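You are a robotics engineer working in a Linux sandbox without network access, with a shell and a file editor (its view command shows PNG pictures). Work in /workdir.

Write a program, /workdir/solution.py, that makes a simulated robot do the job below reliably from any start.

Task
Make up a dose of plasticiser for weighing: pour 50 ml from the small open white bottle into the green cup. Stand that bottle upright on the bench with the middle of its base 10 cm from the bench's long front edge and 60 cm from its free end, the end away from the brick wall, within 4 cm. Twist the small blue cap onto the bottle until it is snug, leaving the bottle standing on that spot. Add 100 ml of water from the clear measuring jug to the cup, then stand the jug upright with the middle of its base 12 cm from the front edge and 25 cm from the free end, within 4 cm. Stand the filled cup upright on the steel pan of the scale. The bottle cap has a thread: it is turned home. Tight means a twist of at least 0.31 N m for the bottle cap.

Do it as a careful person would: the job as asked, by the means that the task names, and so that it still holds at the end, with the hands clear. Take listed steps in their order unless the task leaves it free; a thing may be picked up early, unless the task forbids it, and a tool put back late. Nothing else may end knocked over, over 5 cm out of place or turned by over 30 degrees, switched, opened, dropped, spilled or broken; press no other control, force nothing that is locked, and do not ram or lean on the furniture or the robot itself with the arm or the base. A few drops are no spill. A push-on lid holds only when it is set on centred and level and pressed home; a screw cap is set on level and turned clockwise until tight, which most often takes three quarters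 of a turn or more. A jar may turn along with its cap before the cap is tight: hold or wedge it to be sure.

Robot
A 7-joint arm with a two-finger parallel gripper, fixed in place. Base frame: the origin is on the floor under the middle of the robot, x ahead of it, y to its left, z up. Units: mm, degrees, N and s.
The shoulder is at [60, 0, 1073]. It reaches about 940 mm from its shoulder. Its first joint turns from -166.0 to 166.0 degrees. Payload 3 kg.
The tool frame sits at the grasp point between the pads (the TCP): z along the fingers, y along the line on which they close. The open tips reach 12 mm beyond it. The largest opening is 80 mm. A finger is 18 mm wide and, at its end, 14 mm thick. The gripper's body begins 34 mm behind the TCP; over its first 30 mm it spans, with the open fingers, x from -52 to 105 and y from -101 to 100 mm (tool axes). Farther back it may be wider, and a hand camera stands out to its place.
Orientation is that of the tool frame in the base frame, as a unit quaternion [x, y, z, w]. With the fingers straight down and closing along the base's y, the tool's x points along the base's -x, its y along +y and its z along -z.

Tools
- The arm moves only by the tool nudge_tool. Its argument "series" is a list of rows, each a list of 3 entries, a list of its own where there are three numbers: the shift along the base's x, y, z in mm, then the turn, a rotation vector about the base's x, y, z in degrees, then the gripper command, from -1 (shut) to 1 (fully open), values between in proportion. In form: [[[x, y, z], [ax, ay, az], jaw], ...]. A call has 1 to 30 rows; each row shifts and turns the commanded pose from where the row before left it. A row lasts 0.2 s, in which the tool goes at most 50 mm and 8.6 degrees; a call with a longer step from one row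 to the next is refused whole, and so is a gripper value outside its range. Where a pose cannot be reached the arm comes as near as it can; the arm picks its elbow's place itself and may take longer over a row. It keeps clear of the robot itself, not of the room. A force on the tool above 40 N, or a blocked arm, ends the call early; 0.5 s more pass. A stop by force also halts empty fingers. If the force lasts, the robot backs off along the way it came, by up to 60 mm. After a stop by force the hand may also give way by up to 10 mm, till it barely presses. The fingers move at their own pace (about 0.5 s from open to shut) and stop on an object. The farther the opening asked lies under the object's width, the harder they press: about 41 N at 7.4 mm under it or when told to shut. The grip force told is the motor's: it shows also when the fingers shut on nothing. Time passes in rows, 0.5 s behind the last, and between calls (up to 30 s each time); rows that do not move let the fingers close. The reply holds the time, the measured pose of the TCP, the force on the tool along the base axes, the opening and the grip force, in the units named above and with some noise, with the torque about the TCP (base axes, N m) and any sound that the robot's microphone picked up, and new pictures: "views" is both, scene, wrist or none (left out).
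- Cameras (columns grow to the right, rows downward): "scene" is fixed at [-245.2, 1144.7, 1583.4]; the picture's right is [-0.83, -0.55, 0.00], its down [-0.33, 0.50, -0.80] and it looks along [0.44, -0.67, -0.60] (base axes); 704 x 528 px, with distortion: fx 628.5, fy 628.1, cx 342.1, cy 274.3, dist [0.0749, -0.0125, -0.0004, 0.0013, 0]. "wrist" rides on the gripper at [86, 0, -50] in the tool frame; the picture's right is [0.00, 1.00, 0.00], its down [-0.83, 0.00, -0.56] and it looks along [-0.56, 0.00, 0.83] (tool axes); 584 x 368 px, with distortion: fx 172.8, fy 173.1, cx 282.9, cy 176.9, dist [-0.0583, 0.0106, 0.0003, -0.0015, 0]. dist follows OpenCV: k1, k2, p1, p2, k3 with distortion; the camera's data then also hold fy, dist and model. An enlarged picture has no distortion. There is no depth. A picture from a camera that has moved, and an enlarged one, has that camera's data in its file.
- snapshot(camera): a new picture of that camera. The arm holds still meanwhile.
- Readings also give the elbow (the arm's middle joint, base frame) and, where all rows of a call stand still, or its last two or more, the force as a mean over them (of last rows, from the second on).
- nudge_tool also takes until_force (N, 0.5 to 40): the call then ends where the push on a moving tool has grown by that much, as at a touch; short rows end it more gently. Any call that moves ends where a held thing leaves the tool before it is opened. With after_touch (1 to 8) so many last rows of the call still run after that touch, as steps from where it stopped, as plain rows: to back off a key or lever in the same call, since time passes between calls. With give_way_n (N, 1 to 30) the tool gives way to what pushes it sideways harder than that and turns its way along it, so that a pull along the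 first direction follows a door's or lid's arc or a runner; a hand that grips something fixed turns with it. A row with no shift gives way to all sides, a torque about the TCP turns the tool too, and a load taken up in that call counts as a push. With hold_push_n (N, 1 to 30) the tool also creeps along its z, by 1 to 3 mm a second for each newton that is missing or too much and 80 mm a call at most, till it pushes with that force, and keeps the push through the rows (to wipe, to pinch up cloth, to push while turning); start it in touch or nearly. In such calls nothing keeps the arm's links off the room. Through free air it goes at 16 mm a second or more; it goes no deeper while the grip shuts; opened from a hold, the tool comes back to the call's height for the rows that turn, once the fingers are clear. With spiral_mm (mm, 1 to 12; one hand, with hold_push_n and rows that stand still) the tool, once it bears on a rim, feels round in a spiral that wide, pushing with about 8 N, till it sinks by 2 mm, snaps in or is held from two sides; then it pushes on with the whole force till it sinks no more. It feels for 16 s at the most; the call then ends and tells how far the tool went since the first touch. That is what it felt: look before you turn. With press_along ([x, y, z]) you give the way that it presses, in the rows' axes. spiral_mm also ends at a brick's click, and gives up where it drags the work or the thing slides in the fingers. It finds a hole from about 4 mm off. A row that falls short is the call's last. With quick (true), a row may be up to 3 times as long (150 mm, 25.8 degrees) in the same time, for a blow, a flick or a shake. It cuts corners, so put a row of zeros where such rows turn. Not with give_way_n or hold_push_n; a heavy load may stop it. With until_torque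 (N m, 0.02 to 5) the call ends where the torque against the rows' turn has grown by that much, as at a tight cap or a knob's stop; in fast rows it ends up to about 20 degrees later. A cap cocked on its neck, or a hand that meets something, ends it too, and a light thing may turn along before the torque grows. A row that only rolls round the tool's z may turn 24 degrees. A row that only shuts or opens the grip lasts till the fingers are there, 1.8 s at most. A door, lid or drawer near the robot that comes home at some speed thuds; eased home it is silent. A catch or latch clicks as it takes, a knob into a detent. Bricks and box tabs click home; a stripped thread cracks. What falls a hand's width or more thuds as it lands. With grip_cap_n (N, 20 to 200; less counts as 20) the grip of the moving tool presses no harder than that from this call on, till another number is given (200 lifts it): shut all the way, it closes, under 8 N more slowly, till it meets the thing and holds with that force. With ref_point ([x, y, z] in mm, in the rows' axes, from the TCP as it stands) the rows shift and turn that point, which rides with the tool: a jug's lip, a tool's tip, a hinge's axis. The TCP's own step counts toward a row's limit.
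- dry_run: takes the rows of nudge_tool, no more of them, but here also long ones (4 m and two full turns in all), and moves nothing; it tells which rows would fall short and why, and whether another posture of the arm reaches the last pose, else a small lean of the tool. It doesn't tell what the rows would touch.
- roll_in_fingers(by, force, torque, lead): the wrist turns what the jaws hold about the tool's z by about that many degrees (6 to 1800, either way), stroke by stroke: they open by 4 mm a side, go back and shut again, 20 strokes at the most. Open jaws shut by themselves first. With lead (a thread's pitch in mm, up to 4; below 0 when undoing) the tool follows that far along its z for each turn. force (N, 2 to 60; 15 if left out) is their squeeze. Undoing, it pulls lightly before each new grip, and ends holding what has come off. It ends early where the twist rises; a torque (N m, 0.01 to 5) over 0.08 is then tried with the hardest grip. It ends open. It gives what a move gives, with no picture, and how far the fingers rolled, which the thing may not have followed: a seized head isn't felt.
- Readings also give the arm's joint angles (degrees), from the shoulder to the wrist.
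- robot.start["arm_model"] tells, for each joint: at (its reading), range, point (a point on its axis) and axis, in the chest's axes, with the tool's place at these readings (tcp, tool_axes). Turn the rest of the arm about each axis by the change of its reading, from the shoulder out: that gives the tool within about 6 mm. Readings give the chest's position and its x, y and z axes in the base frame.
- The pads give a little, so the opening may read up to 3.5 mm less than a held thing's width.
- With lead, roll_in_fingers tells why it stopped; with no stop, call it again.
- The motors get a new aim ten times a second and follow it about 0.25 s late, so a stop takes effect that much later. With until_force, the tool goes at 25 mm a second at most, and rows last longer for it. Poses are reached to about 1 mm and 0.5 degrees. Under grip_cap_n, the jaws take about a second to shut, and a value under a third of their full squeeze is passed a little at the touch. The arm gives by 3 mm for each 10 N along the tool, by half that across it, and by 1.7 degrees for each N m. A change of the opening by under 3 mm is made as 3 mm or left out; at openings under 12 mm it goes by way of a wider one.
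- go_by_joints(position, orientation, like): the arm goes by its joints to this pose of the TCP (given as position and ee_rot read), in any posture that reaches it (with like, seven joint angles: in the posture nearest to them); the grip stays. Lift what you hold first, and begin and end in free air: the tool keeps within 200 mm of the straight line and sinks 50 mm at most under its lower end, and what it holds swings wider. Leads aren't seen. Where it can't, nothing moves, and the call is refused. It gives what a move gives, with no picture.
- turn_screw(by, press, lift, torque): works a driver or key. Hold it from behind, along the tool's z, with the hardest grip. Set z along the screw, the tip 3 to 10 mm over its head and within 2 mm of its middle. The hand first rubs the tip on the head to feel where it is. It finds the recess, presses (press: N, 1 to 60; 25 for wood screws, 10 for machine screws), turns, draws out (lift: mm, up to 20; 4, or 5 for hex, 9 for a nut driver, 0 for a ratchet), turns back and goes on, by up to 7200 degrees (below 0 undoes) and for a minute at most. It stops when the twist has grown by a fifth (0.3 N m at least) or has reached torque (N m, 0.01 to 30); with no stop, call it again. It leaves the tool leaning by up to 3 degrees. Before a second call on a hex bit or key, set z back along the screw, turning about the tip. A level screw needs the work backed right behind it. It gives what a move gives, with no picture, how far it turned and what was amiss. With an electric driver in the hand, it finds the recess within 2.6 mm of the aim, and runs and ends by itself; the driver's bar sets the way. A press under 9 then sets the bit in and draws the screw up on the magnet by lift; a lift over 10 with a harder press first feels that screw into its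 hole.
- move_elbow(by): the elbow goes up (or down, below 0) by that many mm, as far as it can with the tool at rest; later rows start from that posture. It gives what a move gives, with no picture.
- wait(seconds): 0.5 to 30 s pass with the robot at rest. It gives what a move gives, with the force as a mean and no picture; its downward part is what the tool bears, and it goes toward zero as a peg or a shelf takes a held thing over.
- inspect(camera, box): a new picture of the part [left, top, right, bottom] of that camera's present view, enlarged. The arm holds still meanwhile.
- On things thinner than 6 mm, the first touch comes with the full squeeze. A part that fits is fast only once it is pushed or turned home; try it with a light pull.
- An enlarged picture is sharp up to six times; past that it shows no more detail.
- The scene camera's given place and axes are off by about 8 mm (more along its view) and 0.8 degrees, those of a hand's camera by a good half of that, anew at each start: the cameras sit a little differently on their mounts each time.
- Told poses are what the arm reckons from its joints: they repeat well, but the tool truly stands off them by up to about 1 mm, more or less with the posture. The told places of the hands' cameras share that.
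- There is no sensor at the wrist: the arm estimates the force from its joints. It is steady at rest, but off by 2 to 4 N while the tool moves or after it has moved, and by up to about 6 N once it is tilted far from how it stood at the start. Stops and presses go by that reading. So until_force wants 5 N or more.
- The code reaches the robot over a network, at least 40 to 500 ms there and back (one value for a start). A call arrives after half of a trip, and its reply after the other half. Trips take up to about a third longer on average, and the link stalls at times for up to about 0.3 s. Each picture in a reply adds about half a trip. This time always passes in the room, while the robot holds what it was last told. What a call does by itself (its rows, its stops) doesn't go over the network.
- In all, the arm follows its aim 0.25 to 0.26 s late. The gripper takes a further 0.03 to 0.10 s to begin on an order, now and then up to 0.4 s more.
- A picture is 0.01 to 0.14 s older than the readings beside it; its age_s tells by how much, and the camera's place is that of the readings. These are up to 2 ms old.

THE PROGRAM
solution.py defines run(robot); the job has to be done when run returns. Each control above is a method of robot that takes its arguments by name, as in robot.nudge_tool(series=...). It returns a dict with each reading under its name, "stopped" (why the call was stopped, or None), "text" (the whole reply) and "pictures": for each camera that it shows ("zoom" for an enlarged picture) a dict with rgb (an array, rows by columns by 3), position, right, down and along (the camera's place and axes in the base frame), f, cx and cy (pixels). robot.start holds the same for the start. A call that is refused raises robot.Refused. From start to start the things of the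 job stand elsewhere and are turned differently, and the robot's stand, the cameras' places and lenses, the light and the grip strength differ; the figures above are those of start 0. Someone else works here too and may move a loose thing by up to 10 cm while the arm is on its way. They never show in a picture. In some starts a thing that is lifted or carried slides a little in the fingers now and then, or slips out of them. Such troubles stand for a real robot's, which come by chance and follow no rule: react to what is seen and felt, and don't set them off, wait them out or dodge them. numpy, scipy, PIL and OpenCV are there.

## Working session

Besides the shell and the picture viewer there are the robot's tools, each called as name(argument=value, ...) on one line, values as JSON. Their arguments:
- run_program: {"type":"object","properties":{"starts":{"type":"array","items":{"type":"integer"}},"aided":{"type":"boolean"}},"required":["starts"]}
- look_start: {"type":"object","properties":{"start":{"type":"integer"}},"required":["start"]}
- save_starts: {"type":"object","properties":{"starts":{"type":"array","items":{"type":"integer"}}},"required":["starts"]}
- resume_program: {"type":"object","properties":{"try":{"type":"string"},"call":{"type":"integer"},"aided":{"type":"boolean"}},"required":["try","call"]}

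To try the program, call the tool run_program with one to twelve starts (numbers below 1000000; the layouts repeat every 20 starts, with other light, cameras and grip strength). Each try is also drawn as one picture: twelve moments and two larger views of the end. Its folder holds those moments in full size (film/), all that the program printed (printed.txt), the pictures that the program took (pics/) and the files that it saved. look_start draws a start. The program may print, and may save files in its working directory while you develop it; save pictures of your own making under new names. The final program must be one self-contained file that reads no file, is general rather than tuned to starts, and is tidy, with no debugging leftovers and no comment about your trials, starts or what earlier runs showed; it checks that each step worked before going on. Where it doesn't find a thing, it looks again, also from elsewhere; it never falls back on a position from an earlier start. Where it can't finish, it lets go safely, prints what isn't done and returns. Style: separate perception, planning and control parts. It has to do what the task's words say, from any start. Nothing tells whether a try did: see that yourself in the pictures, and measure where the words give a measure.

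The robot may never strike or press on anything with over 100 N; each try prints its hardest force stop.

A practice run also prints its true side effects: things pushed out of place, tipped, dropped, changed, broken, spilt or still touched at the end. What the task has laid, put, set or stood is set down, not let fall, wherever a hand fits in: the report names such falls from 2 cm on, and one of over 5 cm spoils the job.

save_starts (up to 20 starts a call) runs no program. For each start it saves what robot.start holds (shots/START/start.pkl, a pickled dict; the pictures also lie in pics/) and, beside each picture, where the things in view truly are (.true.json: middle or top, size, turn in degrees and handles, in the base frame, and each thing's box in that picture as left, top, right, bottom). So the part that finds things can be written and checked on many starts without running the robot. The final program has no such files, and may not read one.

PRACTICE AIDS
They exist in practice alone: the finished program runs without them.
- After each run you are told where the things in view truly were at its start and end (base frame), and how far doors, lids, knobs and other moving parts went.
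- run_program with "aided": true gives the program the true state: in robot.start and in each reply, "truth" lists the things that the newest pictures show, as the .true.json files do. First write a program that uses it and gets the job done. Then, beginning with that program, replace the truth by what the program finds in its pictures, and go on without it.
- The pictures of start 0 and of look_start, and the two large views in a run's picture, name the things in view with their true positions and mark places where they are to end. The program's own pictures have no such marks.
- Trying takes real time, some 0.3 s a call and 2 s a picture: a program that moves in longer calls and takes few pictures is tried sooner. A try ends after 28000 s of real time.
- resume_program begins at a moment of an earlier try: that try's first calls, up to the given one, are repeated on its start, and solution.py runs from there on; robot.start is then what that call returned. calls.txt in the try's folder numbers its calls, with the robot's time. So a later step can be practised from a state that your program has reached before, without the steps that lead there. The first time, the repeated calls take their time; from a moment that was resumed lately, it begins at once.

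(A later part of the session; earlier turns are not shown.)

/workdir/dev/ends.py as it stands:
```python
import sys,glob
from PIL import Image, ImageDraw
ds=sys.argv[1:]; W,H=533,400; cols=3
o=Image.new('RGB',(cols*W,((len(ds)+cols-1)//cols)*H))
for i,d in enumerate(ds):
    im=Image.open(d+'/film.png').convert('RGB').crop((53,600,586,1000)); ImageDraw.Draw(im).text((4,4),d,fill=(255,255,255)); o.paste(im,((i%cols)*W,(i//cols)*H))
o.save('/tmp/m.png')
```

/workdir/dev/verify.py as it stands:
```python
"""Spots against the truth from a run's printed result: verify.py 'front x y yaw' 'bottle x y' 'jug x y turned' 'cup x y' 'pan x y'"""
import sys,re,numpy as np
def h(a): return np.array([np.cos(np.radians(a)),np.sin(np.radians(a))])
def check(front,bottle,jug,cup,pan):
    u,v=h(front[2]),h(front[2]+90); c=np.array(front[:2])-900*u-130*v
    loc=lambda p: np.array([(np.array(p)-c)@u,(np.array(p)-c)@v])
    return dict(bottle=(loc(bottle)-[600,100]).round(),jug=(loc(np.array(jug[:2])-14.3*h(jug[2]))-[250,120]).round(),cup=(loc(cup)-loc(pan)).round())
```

run_program(starts=[99,100,101,102,105,106])

```text
start 99: the program ran to its end; ended at 637 s after 362 calls; force stops 0; side effects: none; picture: runs/043_start99/film.png
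truly, at the start (base frame, mm): plasticiser bottle middle [600.0, 324.0, 932.0], turned 0.0 degrees; mixing cup middle [327.0, 339.0, 893.0], turned -45.0 degrees; front of the bench top [750.0, 340.0, 850.0], turned 0.0 degrees; measuring jug middle [155.0, 305.0, 922.0], turned 83.0 degrees; bench scale pan top [190.0, 764.0, 955.0], turned 0.0 degrees; scrubbing brush middle [147.0, 504.0, 892.0], turned 2.0 degrees; bench scale tare button middle [250.0, 600.0, 914.0], slid to -0.0 (shut 0.0, open 2.0); masonry sponge middle [320.0, 504.0, 873.0]; bench scale middle [190.0, 744.0, 1060.0], turned 0.0 degrees; wire brush middle [-65.0, 619.0, 870.0], turned 93.0 degrees
truly, at the end (base frame, mm): plasticiser bottle middle [456.0, 309.0, 932.0], turned -50.0 degrees; mixing cup middle [189.0, 760.0, 998.0], turned 42.0 degrees; front of the bench top [750.0, 340.0, 850.0], turned 0.0 degrees; measuring jug middle [90.0, 338.0, 922.0], turned 133.0 degrees; bench scale pan top [190.0, 764.0, 955.0], turned 0.0 degrees; scrubbing brush middle [147.0, 504.0, 892.0], turned 2.0 degrees; bottle cap middle [456.0, 309.0, 1010.0], turned 144.0 degrees; bench scale tare button middle [250.0, 600.0, 914.0], slid to -0.0 (shut 0.0, open 2.0); masonry sponge middle [320.0, 504.0, 873.0]; wire brush middle [-65.0, 619.0, 870.0], turned 93.0 degrees; mortar dropping middle [450.0, 504.0, 861.0], turned 100.0 degrees
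truly, parts that move: bench scale tare button slides from 0 (shut) to 2 (open) mm: -0 at the start, -0 to -0 on the way, -0 at the end; power isolator turns from -90 (shut) to 0 (open) degrees: 0 at the start, 0 to 0 on the way, 0 at the end; belt direction switch turns from -40 (shut) to 40 (open) degrees: 40 at the start, 40 to 40 on the way, 40 at the end; start button slides from 0 (shut) to 5 (open) mm: -0 at the start, -0 to -0 on the way, -0 at the end; mortar pump slides from 0 (shut) to 35 (open) mm: -0 at the start, -0 to -0 on the way, -0 at the end; stop button slides from 0 (shut) to 5 (open) mm: -0 at the start, -0 to -0 on the way, -0 at the end
Done: find the bench and the things.
Done: pour the plasticiser (49 ml).
Done: stand the bottle on its spot (3 mm off).
Done: cap the bottle (0.31 N m, 8 mm off).
Done: add the water (100 ml).
Done: stand the jug on its spot (1 mm off).
Done: stand the cup on the scale (1 mm from the pan's middle).
Done: check that all is in place (bottle 7 mm off, jug 1 mm off).

start 100: the program ran to its end; ended at 742 s after 379 calls; force stops 0; side effects: none; picture: runs/043_start100/film.png
truly, at the start (base frame, mm): plasticiser bottle middle [561.0, 460.0, 932.0], turned -5.0 degrees; mixing cup middle [280.0, 440.0, 893.0], turned 0.0 degrees; front of the bench top [700.0, 440.0, 850.0], turned 0.0 degrees; measuring jug middle [128.0, 434.0, 922.0], turned -76.0 degrees; bench scale pan top [140.0, 880.0, 955.0], turned 0.0 degrees; masonry sponge middle [270.0, 620.0, 873.0]; scrubbing brush middle [97.0, 620.0, 892.0], turned 2.0 degrees; bench scale tare button middle [200.0, 716.0, 914.0], slid to -0.0 (shut 0.0, open 2.0); mortar dropping middle [400.0, 620.0, 861.0], turned 100.0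 degrees
truly, at the end (base frame, mm): plasticiser bottle middle [401.0, 412.0, 932.0], turned 96.0 degrees; mixing cup middle [141.0, 835.0, 998.0], turned 32.0 degrees; front of the bench top [700.0, 440.0, 850.0], turned 0.0 degrees; measuring jug middle [62.0, 415.0, 922.0], turned -54.0 degrees; scrubbing brush middle [97.0, 620.0, 892.0], turned 2.0 degrees; bench scale tare button middle [200.0, 716.0, 914.0], slid to -0.0 (shut 0.0, open 2.0); masonry sponge middle [270.0, 620.0, 873.0]; bottle cap middle [401.0, 412.0, 1010.0], turned -88.0 degrees; wire brush middle [-115.0, 735.0, 870.0], turned 93.0 degrees
truly, parts that move: bench scale tare button slides from 0 (shut) to 2 (open) mm: -0 at the start, -0 to -0 on the way, -0 at the end; mortar pump slides from 0 (shut) to 35 (open) mm: -0 at the start, -0 to -0 on the way, -0 at the end; power isolator turns from -90 (shut) to 0 (open) degrees: 0 at the start, 0 to 0 on the way, 0 at the end; belt direction switch turns from -40 (shut) to 40 (open) degrees: 40 at the start, 40 to 40 on the way, 40 at the end; stop button slides from 0 (shut) to 5 (open) mm: -0 at the start, -0 to -0 on the way, -0 at the end; start button slides from 0 (shut) to 5 (open) mm: -0 at the start, -0 to -0 on the way, -0 at the end; count reset button slides from 0 (shut) to 5 (open) mm: -0 at the start, -0 to -0 on the way, -0 at the end; belt speed dial turns from -60 (shut) to 60 (open) degrees: 0 at the start, 0 to 0 on the way, 0 at the end
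Done: find the bench and the things.
Mishap: the bottle no longer sits as it was gripped.
Done: pour the plasticiser (48 ml).
Done: stand the bottle on its spot (2 mm off).
Done: cap the bottle (0.39 N m, 4 mm off).
Done: add the water (102 ml).
Done: stand the jug on its spot (3 mm off).
Done: stand the cup on the scale (41 mm from the pan's middle).
Done: check that all is in place (bottle 4 mm off, jug 3 mm off).

start 101: the program ran to its end; ended at 611 s after 321 calls; force stops 0; side effects: none; picture: runs/043_start101/film.png
truly, at the start (base frame, mm): plasticiser bottle middle [594.0, 405.0, 932.0], turned 170.0 degrees; mixing cup middle [307.0, 422.0, 893.0], turned -81.0 degrees; front of the bench top [750.0, 390.0, 850.0], turned 0.0 degrees; measuring jug middle [89.0, 440.0, 922.0], turned -15.0 degrees; bench scale pan top [190.0, 842.0, 955.0], turned 0.0 degrees
truly, at the end (base frame, mm): plasticiser bottle middle [449.0, 361.0, 932.0], turned -89.0 degrees; mixing cup middle [187.0, 839.0, 998.0], turned -51.0 degrees; front of the bench top [750.0, 390.0, 850.0], turned 0.0 degrees; measuring jug middle [115.0, 376.0, 922.0], turned -16.0 degrees; bench scale pan top [190.0, 842.0, 955.0], turned 0.0 degrees; scrubbing brush middle [147.0, 582.0, 892.0], turned 2.0 degrees; bench scale tare button middle [250.0, 678.0, 914.0], slid to -0.0 (shut 0.0, open 2.0); masonry sponge middle [320.0, 582.0, 873.0]; bottle cap middle [449.0, 361.0, 1010.0], turned -86.0 degrees; wire brush middle [-65.0, 697.0, 870.0], turned 93.0 degrees
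truly, parts that move: bench scale tare button slides from 0 (shut) to 2 (open) mm: -0 at the start, -0 to -0 on the way, -0 at the end; power isolator turns from -90 (shut) to 0 (open) degrees: 0 at the start, 0 to 0 on the way, 0 at the end; mortar pump slides from 0 (shut) to 35 (open) mm: -0 at the start, -0 to -0 on the way, -0 at the end; belt direction switch turns from -40 (shut) to 40 (open) degrees: 40 at the start, 40 to 40 on the way, 40 at the end; stop button slides from 0 (shut) to 5 (open) mm: -0 at the start, -0 to -0 on the way, -0 at the end; start button slides from 0 (shut) to 5 (open) mm: -0 at the start, -0 to -0 on the way, -0 at the end; belt speed dial turns from -60 (shut) to 60 (open) degrees: 0 at the start, 0 to 0 on the way, 0 at the end; emergency stop slides from 0 (shut) to 8 (open) mm: 0 at the start, 0 to 0 on the way, 0 at the end
Done: find the bench and the things.
Done: pour the plasticiser (51 ml).
Done: stand the bottle on its spot (4 mm off).
Done: cap the bottle (0.38 N m, 4 mm off).
Done: add the water (100 ml).
Done: stand the jug on its spot (5 mm off).
Done: stand the cup on the scale (0 mm from the pan's middle).
Done: check that all is in place (bottle 4 mm off, jug 5 mm off).

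start 102: the program ran to its end; ended at 625 s after 348 calls; force stops 3, the hardest at 40 N; side effects: none; picture: runs/043_start102/film.png
truly, at the start (base frame, mm): plasticiser bottle middle [563.0, 386.0, 932.0], turned 70.0 degrees; mixing cup middle [275.0, 475.0, 893.0], turned 173.0 degrees; front of the bench top [700.0, 390.0, 850.0], turned 0.0 degrees; measuring jug middle [83.0, 441.0, 922.0], turned -43.0 degrees; bench scale pan top [140.0, 854.0, 955.0], turned 0.0 degrees
truly, at the end (base frame, mm): plasticiser bottle middle [413.0, 359.0, 932.0], turned 80.0 degrees; mixing cup middle [131.0, 831.0, 998.0], turned 172.0 degrees; front of the bench top [700.0, 390.0, 850.0], turned 0.0 degrees; measuring jug middle [63.0, 381.0, 922.0], turned -4.0 degrees; scrubbing brush middle [97.0, 594.0, 892.0], turned 2.0 degrees; bench scale tare button middle [200.0, 690.0, 914.0], slid to -0.0 (shut 0.0, open 2.0); masonry sponge middle [270.0, 594.0, 873.0]; bottle cap middle [413.0, 359.0, 1010.0], turned -170.0 degrees; wire brush middle [-115.0, 709.0, 870.0], turned 93.0 degrees
truly, parts that move: bench scale tare button slides from 0 (shut) to 2 (open) mm: -0 at the start, -0 to -0 on the way, -0 at the end; power isolator turns from -90 (shut) to 0 (open) degrees: 0 at the start, 0 to 0 on the way, 0 at the end; start button slides from 0 (shut) to 5 (open) mm: -0 at the start, -0 to -0 on the way, -0 at the end; belt direction switch turns from -40 (shut) to 40 (open) degrees: 40 at the start, 40 to 40 on the way, 40 at the end; stop button slides from 0 (shut) to 5 (open) mm: -0 at the start, -0 to -0 on the way, -0 at the end; belt speed dial turns from -60 (shut) to 60 (open) degrees: 0 at the start, 0 to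 0 on the way, 0 at the end; agitator switch turns from -40 (shut) to 40 (open) degrees: -40 at the start, -40 to -40 on the way, -40 at the end; emergency stop slides from 0 (shut) to 8 (open) mm: 0 at the start, 0 to 0 on the way, 0 at the end
Done: find the bench and the things.
Done: pour the plasticiser (49 ml).
Done: stand the bottle on its spot (2 mm off).
Done: cap the bottle (0.32 N m, 13 mm off).
Done: add the water (98 ml).
Done: stand the jug on its spot (5 mm off).
Done: stand the cup on the scale (19 mm from the pan's middle).
Done: check that all is in place (bottle 14 mm off, jug 5 mm off).

start 105: the program ran to its end; ended at 650 s after 342 calls; force stops 0; side effects: none; picture: runs/043_start105/film.png
truly, at the start (base frame, mm): plasticiser bottle middle [547.0, 440.0, 932.0], turned 10.0 degrees; mixing cup middle [280.0, 426.0, 893.0], turned 0.0 degrees; front of the bench top [700.0, 440.0, 850.0], turned 0.0 degrees; measuring jug middle [144.0, 438.0, 922.0], turned -96.0 degrees; bench scale pan top [140.0, 866.0, 955.0], turned 0.0 degrees
truly, at the end (base frame, mm): plasticiser bottle middle [395.0, 412.0, 932.0], turned 41.0 degrees; mixing cup middle [139.0, 844.0, 998.0], turned 120.0 degrees; front of the bench top [700.0, 440.0, 850.0], turned 0.0 degrees; measuring jug middle [61.0, 416.0, 922.0], turned -54.0 degrees; scrubbing brush middle [97.0, 606.0, 892.0], turned 2.0 degrees; bench scale tare button middle [200.0, 702.0, 914.0], slid to -0.0 (shut 0.0, open 2.0); bottle cap middle [395.0, 412.0, 1010.0], turned -149.0 degrees; masonry sponge middle [270.0, 606.0, 873.0]; wire brush middle [-115.0, 721.0, 870.0], turned 93.0 degrees; bench scale middle [140.0, 846.0, 1060.0], turned 0.0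 degrees
truly, parts that move: bench scale tare button slides from 0 (shut) to 2 (open) mm: -0 at the start, -0 to -0 on the way, -0 at the end; spray bottle trigger turns from 0 (shut) to 20 (open) degrees: -0 at the start, -0 to -0 on the way, -0 at the end; mortar pump slides from 0 (shut) to 35 (open) mm: -0 at the start, -0 to -0 on the way, -0 at the end; power isolator turns from -90 (shut) to 0 (open) degrees: 0 at the start, 0 to 0 on the way, 0 at the end; belt direction switch turns from -40 (shut) to 40 (open) degrees: 40 at the start, 40 to 40 on the way, 40 at the end; start button slides from 0 (shut) to 5 (open) mm: -0 at the start, -0 to -0 on the way, -0 at the end; stop button slides from 0 (shut) to 5 (open) mm: -0 at the start, -0 to -0 on the way, -0 at the end
Done: find the bench and the things.
Done: pour the plasticiser (49 ml).
Done: stand the bottle on its spot (1 mm off).
Done: cap the bottle (0.40 N m, 5 mm off).
Done: add the water (99 ml).
Done: stand the jug on its spot (3 mm off).
Done: stand the cup on the scale (19 mm from the pan's middle).
Done: check that all is in place (bottle 5 mm off, jug 3 mm off).

start 106: the program ran to its end; ended at 654 s after 355 calls; force stops 0; side effects: none; picture: runs/043_start106/film.png
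truly, at the start (base frame, mm): plasticiser bottle middle [484.0, 329.0, 932.0], turned -120.0 degrees; mixing cup middle [230.0, 340.0, 893.0], turned 0.0 degrees; front of the bench top [650.0, 340.0, 850.0], turned 0.0 degrees; measuring jug middle [85.0, 340.0, 922.0], turned 0.0 degrees; bench scale pan top [90.0, 780.0, 955.0], turned 0.0 degrees; bottle cap middle [600.0, 330.0, 858.0], turned 0.0 degrees
truly, at the end (base frame, mm): plasticiser bottle middle [356.0, 309.0, 932.0], turned -53.0 degrees; mixing cup middle [87.0, 775.0, 998.0], turned 146.0 degrees; front of the bench top [650.0, 340.0, 850.0], turned 0.0 degrees; measuring jug middle [9.0, 343.0, 922.0], turned 44.0 degrees; scrubbing brush middle [47.0, 520.0, 892.0], turned 2.0 degrees; bottle cap middle [356.0, 309.0, 1010.0], turned -8.0 degrees; masonry sponge middle [220.0, 520.0, 873.0]; bench scale tare button middle [150.0, 616.0, 914.0], slid to -0.0 (shut 0.0, open 2.0); mortar dropping middle [350.0, 520.0, 861.0], turned 100.0 degrees
truly, parts that move: bench scale tare button slides from 0 (shut) to 2 (open) mm: -0 at the start, -0 to -0 on the way, -0 at the end; mortar pump slides from 0 (shut) to 35 (open) mm: -0 at the start, -0 to -0 on the way, -0 at the end; power isolator turns from -90 (shut) to 0 (open) degrees: 0 at the start, 0 to 0 on the way, 0 at the end; belt direction switch turns from -40 (shut) to 40 (open) degrees: 40 at the start, 40 to 40 on the way, 40 at the end; start button slides from 0 (shut) to 5 (open) mm: -0 at the start, -0 to -0 on the way, -0 at the end; stop button slides from 0 (shut) to 5 (open) mm: -0 at the start, -0 to -0 on the way, -0 at the end; belt speed dial turns from -60 (shut) to 60 (open) degrees: 0 at the start, 0 to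 0 on the way, 0 at the end; agitator switch turns from -40 (shut) to 40 (open) degrees: -40 at the start, -40 to -40 on the way, -40 at the end
Done: find the bench and the things.
Done: pour the plasticiser (51 ml).
Done: stand the bottle on its spot (1 mm off).
Mishap: the cap no longer sits as it was gripped.
Done: cap the bottle (0.42 N m, 6 mm off).
Done: add the water (98 ml).
Done: stand the jug on its spot (6 mm off).
Done: stand the cup on the scale (2 mm from the pan's middle).
Done: check that all is in place (bottle 6 mm off, jug 6 mm off).
```

```bash
cd /workdir && python3 dev/ends.py runs/043_start99 runs/043_start100 runs/043_start101 runs/043_start102 runs/043_start105 runs/043_start106 && python3 -c "
import sys; sys.path.insert(0,'dev')
from verify import check
print(99,check((750,340,0),(456,309),(90,338,133),(189,760),(190,764)))
print(100,check((700,440,0),(401,412),(62,415,-54),(141,835),(140,880)))
print(101,check((750,390,0),(449,361),(115,376,-16),(187,839),(190,842)))
print(102,check((700,390,0),(413,359),(63,381,-4),(131,831),(140,854)))
print(105,check((700,440,0),(395,412),(61,416,-54),(139,844),(140,866)))
print(106,check((650,340,0),(356,309),(9,343,44),(87,775),(90,780)))
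"
```

```text
99 {'bottle': array([ 6., -1.]), 'jug': array([-0., -2.]), 'cup': array([-1., -4.])}
100 {'bottle': array([1., 2.]), 'jug': array([ 4., -3.]), 'cup': array([  1., -45.])}
101 {'bottle': array([-1.,  1.]), 'jug': array([ 1., -0.]), 'cup': array([-3., -3.])}
102 {'bottle': array([13., -1.]), 'jug': array([-1.,  2.]), 'cup': array([ -9., -23.])}
105 {'bottle': array([-5.,  2.]), 'jug': array([ 3., -2.]), 'cup': array([ -1., -22.])}
106 {'bottle': array([ 6., -1.]), 'jug': array([-1.,  3.]), 'cup': array([-3., -5.])}
```

View /tmp/m.png

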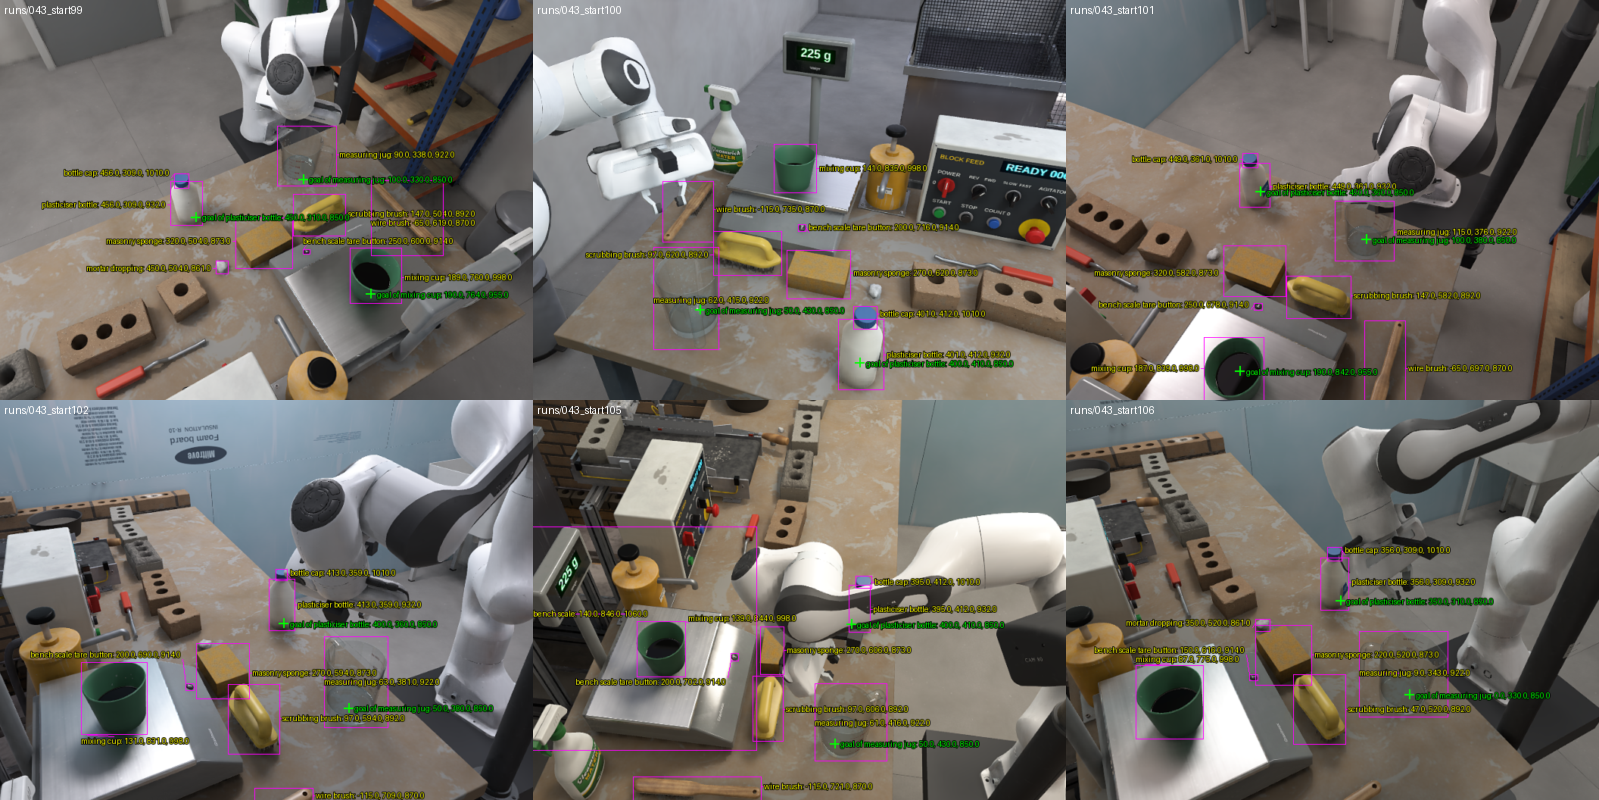

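run_program(starts=[107,108,109,110,111,112])

```text
start 107: the program ran to its end; ended at 929 s after 479 calls; force stops 0; side effects: none; picture: runs/044_start107/film.png
truly, at the start (base frame, mm): plasticiser bottle middle [621.0, 458.0, 932.0], turned 6.0 degrees; mixing cup middle [330.0, 440.0, 893.0], turned 0.0 degrees; front of the bench top [750.0, 440.0, 850.0], turned 0.0 degrees; measuring jug middle [185.0, 440.0, 922.0], turned 0.0 degrees; bench scale pan top [190.0, 880.0, 955.0], turned 0.0 degrees; masonry sponge middle [320.0, 620.0, 873.0]
truly, at the end (base frame, mm): plasticiser bottle middle [451.0, 412.0, 932.0], turned 116.0 degrees; mixing cup middle [190.0, 835.0, 998.0], turned 34.0 degrees; front of the bench top [750.0, 440.0, 850.0], turned 0.0 degrees; measuring jug middle [115.0, 427.0, 922.0], turned 20.0 degrees; bench scale pan top [190.0, 880.0, 955.0], turned 0.0 degrees; scrubbing brush middle [147.0, 620.0, 892.0], turned 2.0 degrees; bottle cap middle [451.0, 412.0, 1010.0], turned -80.0 degrees; masonry sponge middle [320.0, 620.0, 873.0]; bench scale tare button middle [250.0, 716.0, 914.0], slid to -0.0 (shut 0.0, open 2.0); mortar dropping middle [450.0, 620.0, 861.0], turned 100.0 degrees
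truly, parts that move: bench scale tare button slides from 0 (shut) to 2 (open) mm: -0 at the start, -0 to -0 on the way, -0 at the end; power isolator turns from -90 (shut) to 0 (open) degrees: 0 at the start, 0 to 0 on the way, 0 at the end; belt direction switch turns from -40 (shut) to 40 (open) degrees: 40 at the start, 40 to 40 on the way, 40 at the end; belt speed dial turns from -60 (shut) to 60 (open) degrees: 0 at the start, 0 to 0 on the way, 0 at the end; stop button slides from 0 (shut) to 5 (open) mm: -0 at the start, -0 to -0 on the way, -0 at the end; start button slides from 0 (shut) to 5 (open) mm: -0 at the start, -0 to -0 on the way, -0 at the end; count reset button slides from 0 (shut) to 5 (open) mm: -0 at the start, -0 to -0 on the way, -0 at the end; mortar pump slides from 0 (shut) to 35 (open) mm: -0 at the start, -0 to -0 on the way, -0 at the end
Done: find the bench and the things.
Mishap: the bottle no longer sits as it was gripped.
Mishap: the bottle no longer sits as it was gripped.
Mishap: the level in the cup is not to be seen.
Done: pour the plasticiser (49 ml).
Done: stand the bottle on its spot (2 mm off).
Done: cap the bottle (0.40 N m, 2 mm off).
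Done: add the water (100 ml).
Done: stand the jug on its spot (5 mm off).
Done: stand the cup on the scale (43 mm from the pan's middle).
Done: check that all is in place (bottle 3 mm off, jug 6 mm off).

start 108: the program ran to its end; ended at 778 s after 376 calls; force stops 1, the hardest at 40 N; side effects: none; picture: runs/044_start108/film.png
truly, at the start (base frame, mm): plasticiser bottle middle [538.0, 420.0, 932.0], turned 27.0 degrees; mixing cup middle [280.0, 440.0, 893.0], turned 0.0 degrees; front of the bench top [700.0, 440.0, 850.0], turned 0.0 degrees; measuring jug middle [135.0, 440.0, 922.0], turned 0.0 degrees; bench scale pan top [140.0, 880.0, 955.0], turned 0.0 degrees; scrubbing brush middle [97.0, 620.0, 892.0], turned 2.0 degrees; bench scale tare button middle [200.0, 716.0, 914.0], slid to -0.0 (shut 0.0, open 2.0); masonry sponge middle [270.0, 620.0, 873.0]
truly, at the end (base frame, mm): plasticiser bottle middle [399.0, 412.0, 932.0], turned 133.0 degrees; mixing cup middle [129.0, 841.0, 998.0], turned 53.0 degrees; front of the bench top [700.0, 440.0, 850.0], turned 0.0 degrees; measuring jug middle [65.0, 429.0, 922.0], turned 21.0 degrees; bench scale pan top [140.0, 880.0, 955.0], turned 0.0 degrees; scrubbing brush middle [97.0, 620.0, 892.0], turned 2.0 degrees; bench scale tare button middle [200.0, 716.0, 914.0], slid to -0.0 (shut 0.0, open 2.0); masonry sponge middle [270.0, 620.0, 873.0]; bottle cap middle [399.0, 412.0, 1010.0], turned -80.0 degrees; wire brush middle [-115.0, 735.0, 870.0], turned 93.0 degrees
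truly, parts that move: bench scale tare button slides from 0 (shut) to 2 (open) mm: -0 at the start, -0 to -0 on the way, -0 at the end; spray bottle trigger turns from 0 (shut) to 20 (open) degrees: -0 at the start, -0 to -0 on the way, -0 at the end; mortar pump slides from 0 (shut) to 35 (open) mm: -0 at the start, -0 to -0 on the way, -0 at the end; power isolator turns from -90 (shut) to 0 (open) degrees: 0 at the start, 0 to 0 on the way, 0 at the end; belt direction switch turns from -40 (shut) to 40 (open) degrees: 40 at the start, 40 to 40 on the way, 40 at the end; start button slides from 0 (shut) to 5 (open) mm: -0 at the start, -0 to -0 on the way, -0 at the end; stop button slides from 0 (shut) to 5 (open) mm: -0 at the start, -0 to -0 on the way, -0 at the end; belt speed dial turns from -60 (shut) to 60 (open) degrees: 0 at the start, 0 to 0 on the way, 0 at the end
Done: find the bench and the things.
Mishap: the level in the cup is not to be seen.
Done: pour the plasticiser (48 ml).
Done: stand the bottle on its spot (1 mm off).
Done: cap the bottle (0.46 N m, 3 mm off).
Done: add the water (100 ml).
Done: stand the jug on its spot (2 mm off).
Done: stand the cup on the scale (37 mm from the pan's middle).
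Done: check that all is in place (bottle 4 mm off, jug 2 mm off).

start 109: the program ran to its end; ended at 773 s after 358 calls; force stops 0; side effects: none; picture: runs/044_start109/film.png
truly, at the start (base frame, mm): plasticiser bottle middle [511.0, 373.0, 932.0], turned -51.0 degrees; mixing cup middle [230.0, 400.0, 893.0], turned 0.0 degrees; front of the bench top [650.0, 390.0, 850.0], turned 0.0 degrees; measuring jug middle [85.0, 400.0, 922.0], turned 0.0 degrees; bench scale pan top [90.0, 840.0, 955.0], turned 0.0 degrees; scrubbing brush middle [47.0, 580.0, 892.0], turned 2.0 degrees; bench scale tare button middle [150.0, 676.0, 914.0], slid to -0.0 (shut 0.0, open 2.0); masonry sponge middle [220.0, 580.0, 873.0]; bench scale middle [90.0, 820.0, 1060.0], turned 0.0 degrees
truly, at the end (base frame, mm): plasticiser bottle middle [354.0, 361.0, 932.0], turned 45.0 degrees; mixing cup middle [88.0, 835.0, 998.0], turned 93.0 degrees; front of the bench top [650.0, 390.0, 850.0], turned 0.0 degrees; measuring jug middle [10.0, 386.0, 922.0], turned 8.0 degrees; bench scale pan top [90.0, 840.0, 955.0], turned 0.0 degrees; scrubbing brush middle [47.0, 580.0, 892.0], turned 2.0 degrees; bench scale tare button middle [150.0, 676.0, 914.0], slid to -0.0 (shut 0.0, open 2.0); bottle cap middle [354.0, 361.0, 1010.0], turned -62.0 degrees; masonry sponge middle [220.0, 580.0, 873.0]; wire brush middle [-165.0, 695.0, 870.0], turned 93.0 degrees
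truly, parts that move: bench scale tare button slides from 0 (shut) to 2 (open) mm: -0 at the start, -0 to -0 on the way, -0 at the end; spray bottle trigger turns from 0 (shut) to 20 (open) degrees: -0 at the start, -0 to -0 on the way, -0 at the end; mortar pump slides from 0 (shut) to 35 (open) mm: -0 at the start, -0 to -0 on the way, -0 at the end; power isolator turns from -90 (shut) to 0 (open) degrees: 0 at the start, 0 to 0 on the way, 0 at the end; belt direction switch turns from -40 (shut) to 40 (open) degrees: 40 at the start, 40 to 40 on the way, 40 at the end; start button slides from 0 (shut) to 5 (open) mm: -0 at the start, -0 to -0 on the way, -0 at the end; stop button slides from 0 (shut) to 5 (open) mm: -0 at the start, -0 to -0 on the way, -0 at the end; emergency stop slides from 0 (shut) to 8 (open) mm: 0 at the start, 0 to 0 on the way, 0 at the end
Done: find the bench and the things.
Mishap: the bottle no longer sits as it was gripped.
Done: pour the plasticiser (49 ml).
Done: stand the bottle on its spot (2 mm off).
Done: cap the bottle (0.35 N m, 3 mm off).
Done: add the water (101 ml).
Done: stand the jug on its spot (9 mm off).
Done: stand the cup on the scale (2 mm from the pan's middle).
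Done: check that all is in place (bottle 4 mm off, jug 8 mm off).

start 110: the program ran to its end; ended at 746 s after 387 calls; force stops 1, the hardest at 40 N; side effects: none; picture: runs/044_start110/film.png
truly, at the start (base frame, mm): plasticiser bottle middle [584.0, 325.0, 932.0], turned 18.0 degrees; mixing cup middle [330.0, 323.0, 893.0], turned 0.0 degrees; front of the bench top [750.0, 340.0, 850.0], turned 0.0 degrees; measuring jug middle [159.0, 360.0, 922.0], turned 169.0 degrees; bench scale pan top [190.0, 763.0, 955.0], turned 0.0 degrees
truly, at the end (base frame, mm): plasticiser bottle middle [451.0, 308.0, 932.0], turned 92.0 degrees; mixing cup middle [188.0, 762.0, 998.0], turned 91.0 degrees; front of the bench top [750.0, 340.0, 850.0], turned 0.0 degrees; measuring jug middle [86.0, 338.0, 922.0], turned 145.0 degrees; bench scale pan top [190.0, 763.0, 955.0], turned 0.0 degrees; scrubbing brush middle [147.0, 503.0, 892.0], turned 2.0 degrees; masonry sponge middle [320.0, 503.0, 873.0]; bench scale tare button middle [250.0, 599.0, 914.0], slid to -0.0 (shut 0.0, open 2.0); mortar dropping middle [450.0, 503.0, 861.0], turned 100.0 degrees
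truly, parts that move: bench scale tare button slides from 0 (shut) to 2 (open) mm: -0 at the start, -0 to -0 on the way, -0 at the end; power isolator turns from -90 (shut) to 0 (open) degrees: 0 at the start, 0 to 0 on the way, 0 at the end; mortar pump slides from 0 (shut) to 35 (open) mm: -0 at the start, -0 to -0 on the way, -0 at the end; belt direction switch turns from -40 (shut) to 40 (open) degrees: 40 at the start, 40 to 40 on the way, 40 at the end; start button slides from 0 (shut) to 5 (open) mm: -0 at the start, -0 to -0 on the way, -0 at the end; stop button slides from 0 (shut) to 5 (open) mm: -0 at the start, -0 to -0 on the way, -0 at the end
Done: find the bench and the things.
Mishap: the bottle no longer sits as it was gripped.
Done: pour the plasticiser (49 ml).
Done: stand the bottle on its spot (2 mm off).
Done: cap the bottle (0.43 N m, 6 mm off).
Done: add the water (99 ml).
Done: stand the jug on its spot (3 mm off).
Done: stand the cup on the scale (2 mm from the pan's middle).
Done: check that all is in place (bottle 3 mm off, jug 2 mm off).

start 111: the program ran to its end; ended at 1132 s after 563 calls; force stops 1, the hardest at 40 N; side effects: none; picture: runs/044_start111/film.png
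truly, at the start (base frame, mm): plasticiser bottle middle [581.0, -126.0, 932.0], turned -45.0 degrees; mixing cup middle [424.0, 70.0, 893.0], turned 48.0 degrees; front of the bench top [700.0, -219.0, 850.0], turned -45.0 degrees; measuring jug middle [266.0, 184.0, 922.0], turned 177.0 degrees; bench scale pan top [602.0, 475.0, 955.0], turned -45.0 degrees; bottle cap middle [644.0, -204.0, 858.0], turned -45.0 degrees
truly, at the end (base frame, mm): plasticiser bottle middle [470.0, -44.0, 932.0], turned 51.0 degrees; mixing cup middle [594.0, 476.0, 998.0], turned -162.0 degrees; front of the bench top [700.0, -219.0, 850.0], turned -45.0 degrees; measuring jug middle [225.0, 249.0, 922.0], turned 122.0 degrees; bench scale pan top [602.0, 475.0, 955.0], turned -45.0 degrees; scrubbing brush middle [387.0, 321.0, 892.0], turned -43.0 degrees; bench scale tare button middle [528.0, 317.0, 914.0], slid to -0.0 (shut 0.0, open 2.0); masonry sponge middle [510.0, 199.0, 873.0]; bottle cap middle [470.0, -44.0, 1010.0], turned -123.0 degrees; wire brush middle [319.0, 552.0, 870.0], turned 48.0 degrees; mortar dropping middle [602.0, 107.0, 861.0], turned 55.0 degrees
truly, parts that move: bench scale tare button slides from 0 (shut) to 2 (open) mm: -0 at the start, -0 to -0 on the way, -0 at the end; mortar pump slides from 0 (shut) to 35 (open) mm: -0 at the start, -0 to -0 on the way, -0 at the end; power isolator turns from -90 (shut) to 0 (open) degrees: 0 at the start, 0 to 0 on the way, 0 at the end; belt direction switch turns from -40 (shut) to 40 (open) degrees: 40 at the start, 40 to 40 on the way, 40 at the end; start button slides from 0 (shut) to 5 (open) mm: -0 at the start, -0 to -0 on the way, -0 at the end; stop button slides from 0 (shut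) to 5 (open) mm: -0 at the start, -0 to -0 on the way, -0 at the end; belt speed dial turns from -60 (shut) to 60 (open) degrees: 0 at the start, 0 to 0 on the way, 0 at the end
Done: find the bench and the things.
Mishap: the bottle no longer sits as it was gripped.
Mishap: the bottle no longer sits as it was gripped.
Done: pour the plasticiser (52 ml).
Done: stand the bottle on its spot (15 mm off).
Done: cap the bottle (0.40 N m, 18 mm off).
Mishap: the jug could not be taken up.
Mishap: the jug could not be taken up.
Mishap: the jug could not be taken up.
Done: add the water (98 ml).
Done: stand the jug on its spot (5 mm off).
Done: stand the cup on the scale (4 mm from the pan's middle).
Done: check that all is in place (bottle 18 mm off, jug 4 mm off).

start 112: the program ran to its end; ended at 1030 s after 513 calls; force stops 0; side effects: none; picture: runs/044_start112/film.png
truly, at the start (base frame, mm): plasticiser bottle middle [592.0, 403.0, 932.0], turned 137.0 degrees; mixing cup middle [330.0, 414.0, 893.0], turned 0.0 degrees; front of the bench top [750.0, 390.0, 850.0], turned 0.0 degrees; measuring jug middle [73.0, 431.0, 922.0], turned -116.0 degrees; bench scale pan top [190.0, 854.0, 955.0], turned 0.0 degrees
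truly, at the end (base frame, mm): plasticiser bottle middle [584.0, 405.0, 932.0], turned 17.0 degrees; mixing cup middle [330.0, 414.0, 893.0], turned 0.0 degrees; front of the bench top [750.0, 390.0, 850.0], turned 0.0 degrees; measuring jug middle [73.0, 431.0, 922.0], turned -116.0 degrees; bench scale pan top [190.0, 854.0, 955.0], turned 0.0 degrees; bottle cap middle [700.0, 404.0, 858.0], turned 0.0 degrees; half brick middle [570.0, 629.0, 878.0], turned 8.0 degrees; mortar dropping middle [450.0, 594.0, 861.0], turned 100.0 degrees; face brick middle [760.0, 639.0, 878.0], turned -4.0 degrees; masonry sponge middle [320.0, 594.0, 873.0]
truly, parts that move: bench scale tare button slides from 0 (shut) to 2 (open) mm: -0 at the start, -0 to -0 on the way, -0 at the end; power isolator turns from -90 (shut) to 0 (open) degrees: 0 at the start, 0 to 0 on the way, 0 at the end; mortar pump slides from 0 (shut) to 35 (open) mm: -0 at the start, -0 to -0 on the way, -0 at the end; belt direction switch turns from -40 (shut) to 40 (open) degrees: 40 at the start, 40 to 40 on the way, 40 at the end; stop button slides from 0 (shut) to 5 (open) mm: -0 at the start, -0 to -0 on the way, -0 at the end; start button slides from 0 (shut) to 5 (open) mm: -0 at the start, -0 to -0 on the way, -0 at the end; belt speed dial turns from -60 (shut) to 60 (open) degrees: 0 at the start, 0 to 0 on the way, 0 at the end
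Done: find the bench and the things.
Mishap: the level in the cup is not to be seen.
Mishap: the bottle no longer sits as it was gripped.
Mishap: the bottle no longer sits as it was gripped.
Mishap: the level in the cup is not to be seen.
Mishap: the level in the cup is not to be seen.
Mishap: the bottle no longer sits as it was gripped.
Mishap: the cup is no longer in view.
Mishap: the bottle no longer sits as it was gripped.
Mishap: the level in the cup is not to be seen.
Not done: pour the plasticiser; stand the bottle on its spot; cap the bottle; add the water; stand the jug on its spot; stand the cup on the scale; check that all is in place.
```

```bash
cd /workdir && python3 dev/ends.py runs/044_start107 runs/044_start108 runs/044_start109 runs/044_start110 runs/044_start111 runs/044_start112 && python3 -c "
import sys; sys.path.insert(0,'dev')
from verify import check
print(107,check((750,440,0),(451,412),(115,427,20),(190,835),(190,880)))
print(108,check((700,440,0),(399,412),(65,429,21),(129,841),(140,880)))
print(109,check((650,390,0),(354,361),(10,386,8),(88,835),(90,840)))
print(110,check((750,340,0),(451,308),(86,338,145),(188,762),(190,763)))
print(111,check((700,-219,-45),(470,-44),(225,249,122),(594,476),(602,475)))
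"; ls runs/044_start112; ls runs/044_start112/pics | wc -l; wc -l src/*
```

```text
107 {'bottle': array([1., 2.]), 'jug': array([ 2., -8.]), 'cup': array([  0., -45.])}
108 {'bottle': array([-1.,  2.]), 'jug': array([ 2., -6.]), 'cup': array([-11., -39.])}
109 {'bottle': array([4., 1.]), 'jug': array([-4.,  4.]), 'cup': array([-2., -5.])}
110 {'bottle': array([ 1., -2.]), 'jug': array([-2., -0.]), 'cup': array([-2., -1.])}
111 {'bottle': array([14., -9.]), 'jug': array([-3.,  2.]), 'cup': array([-6., -5.])}
calls.txt
film
film.png
pics
printed.txt
solution.py
342
   154 src/10_model.py
   216 src/20_view.py
   213 src/22_things.py
    82 src/24_bench.py
   131 src/26_close.py
   262 src/30_plan.py
   347 src/35_manoeuvre.py
   133 src/40_control.py
   204 src/45_observer.py
   497 src/50_hands.py
   120 src/60_job.py
  2359 total
```

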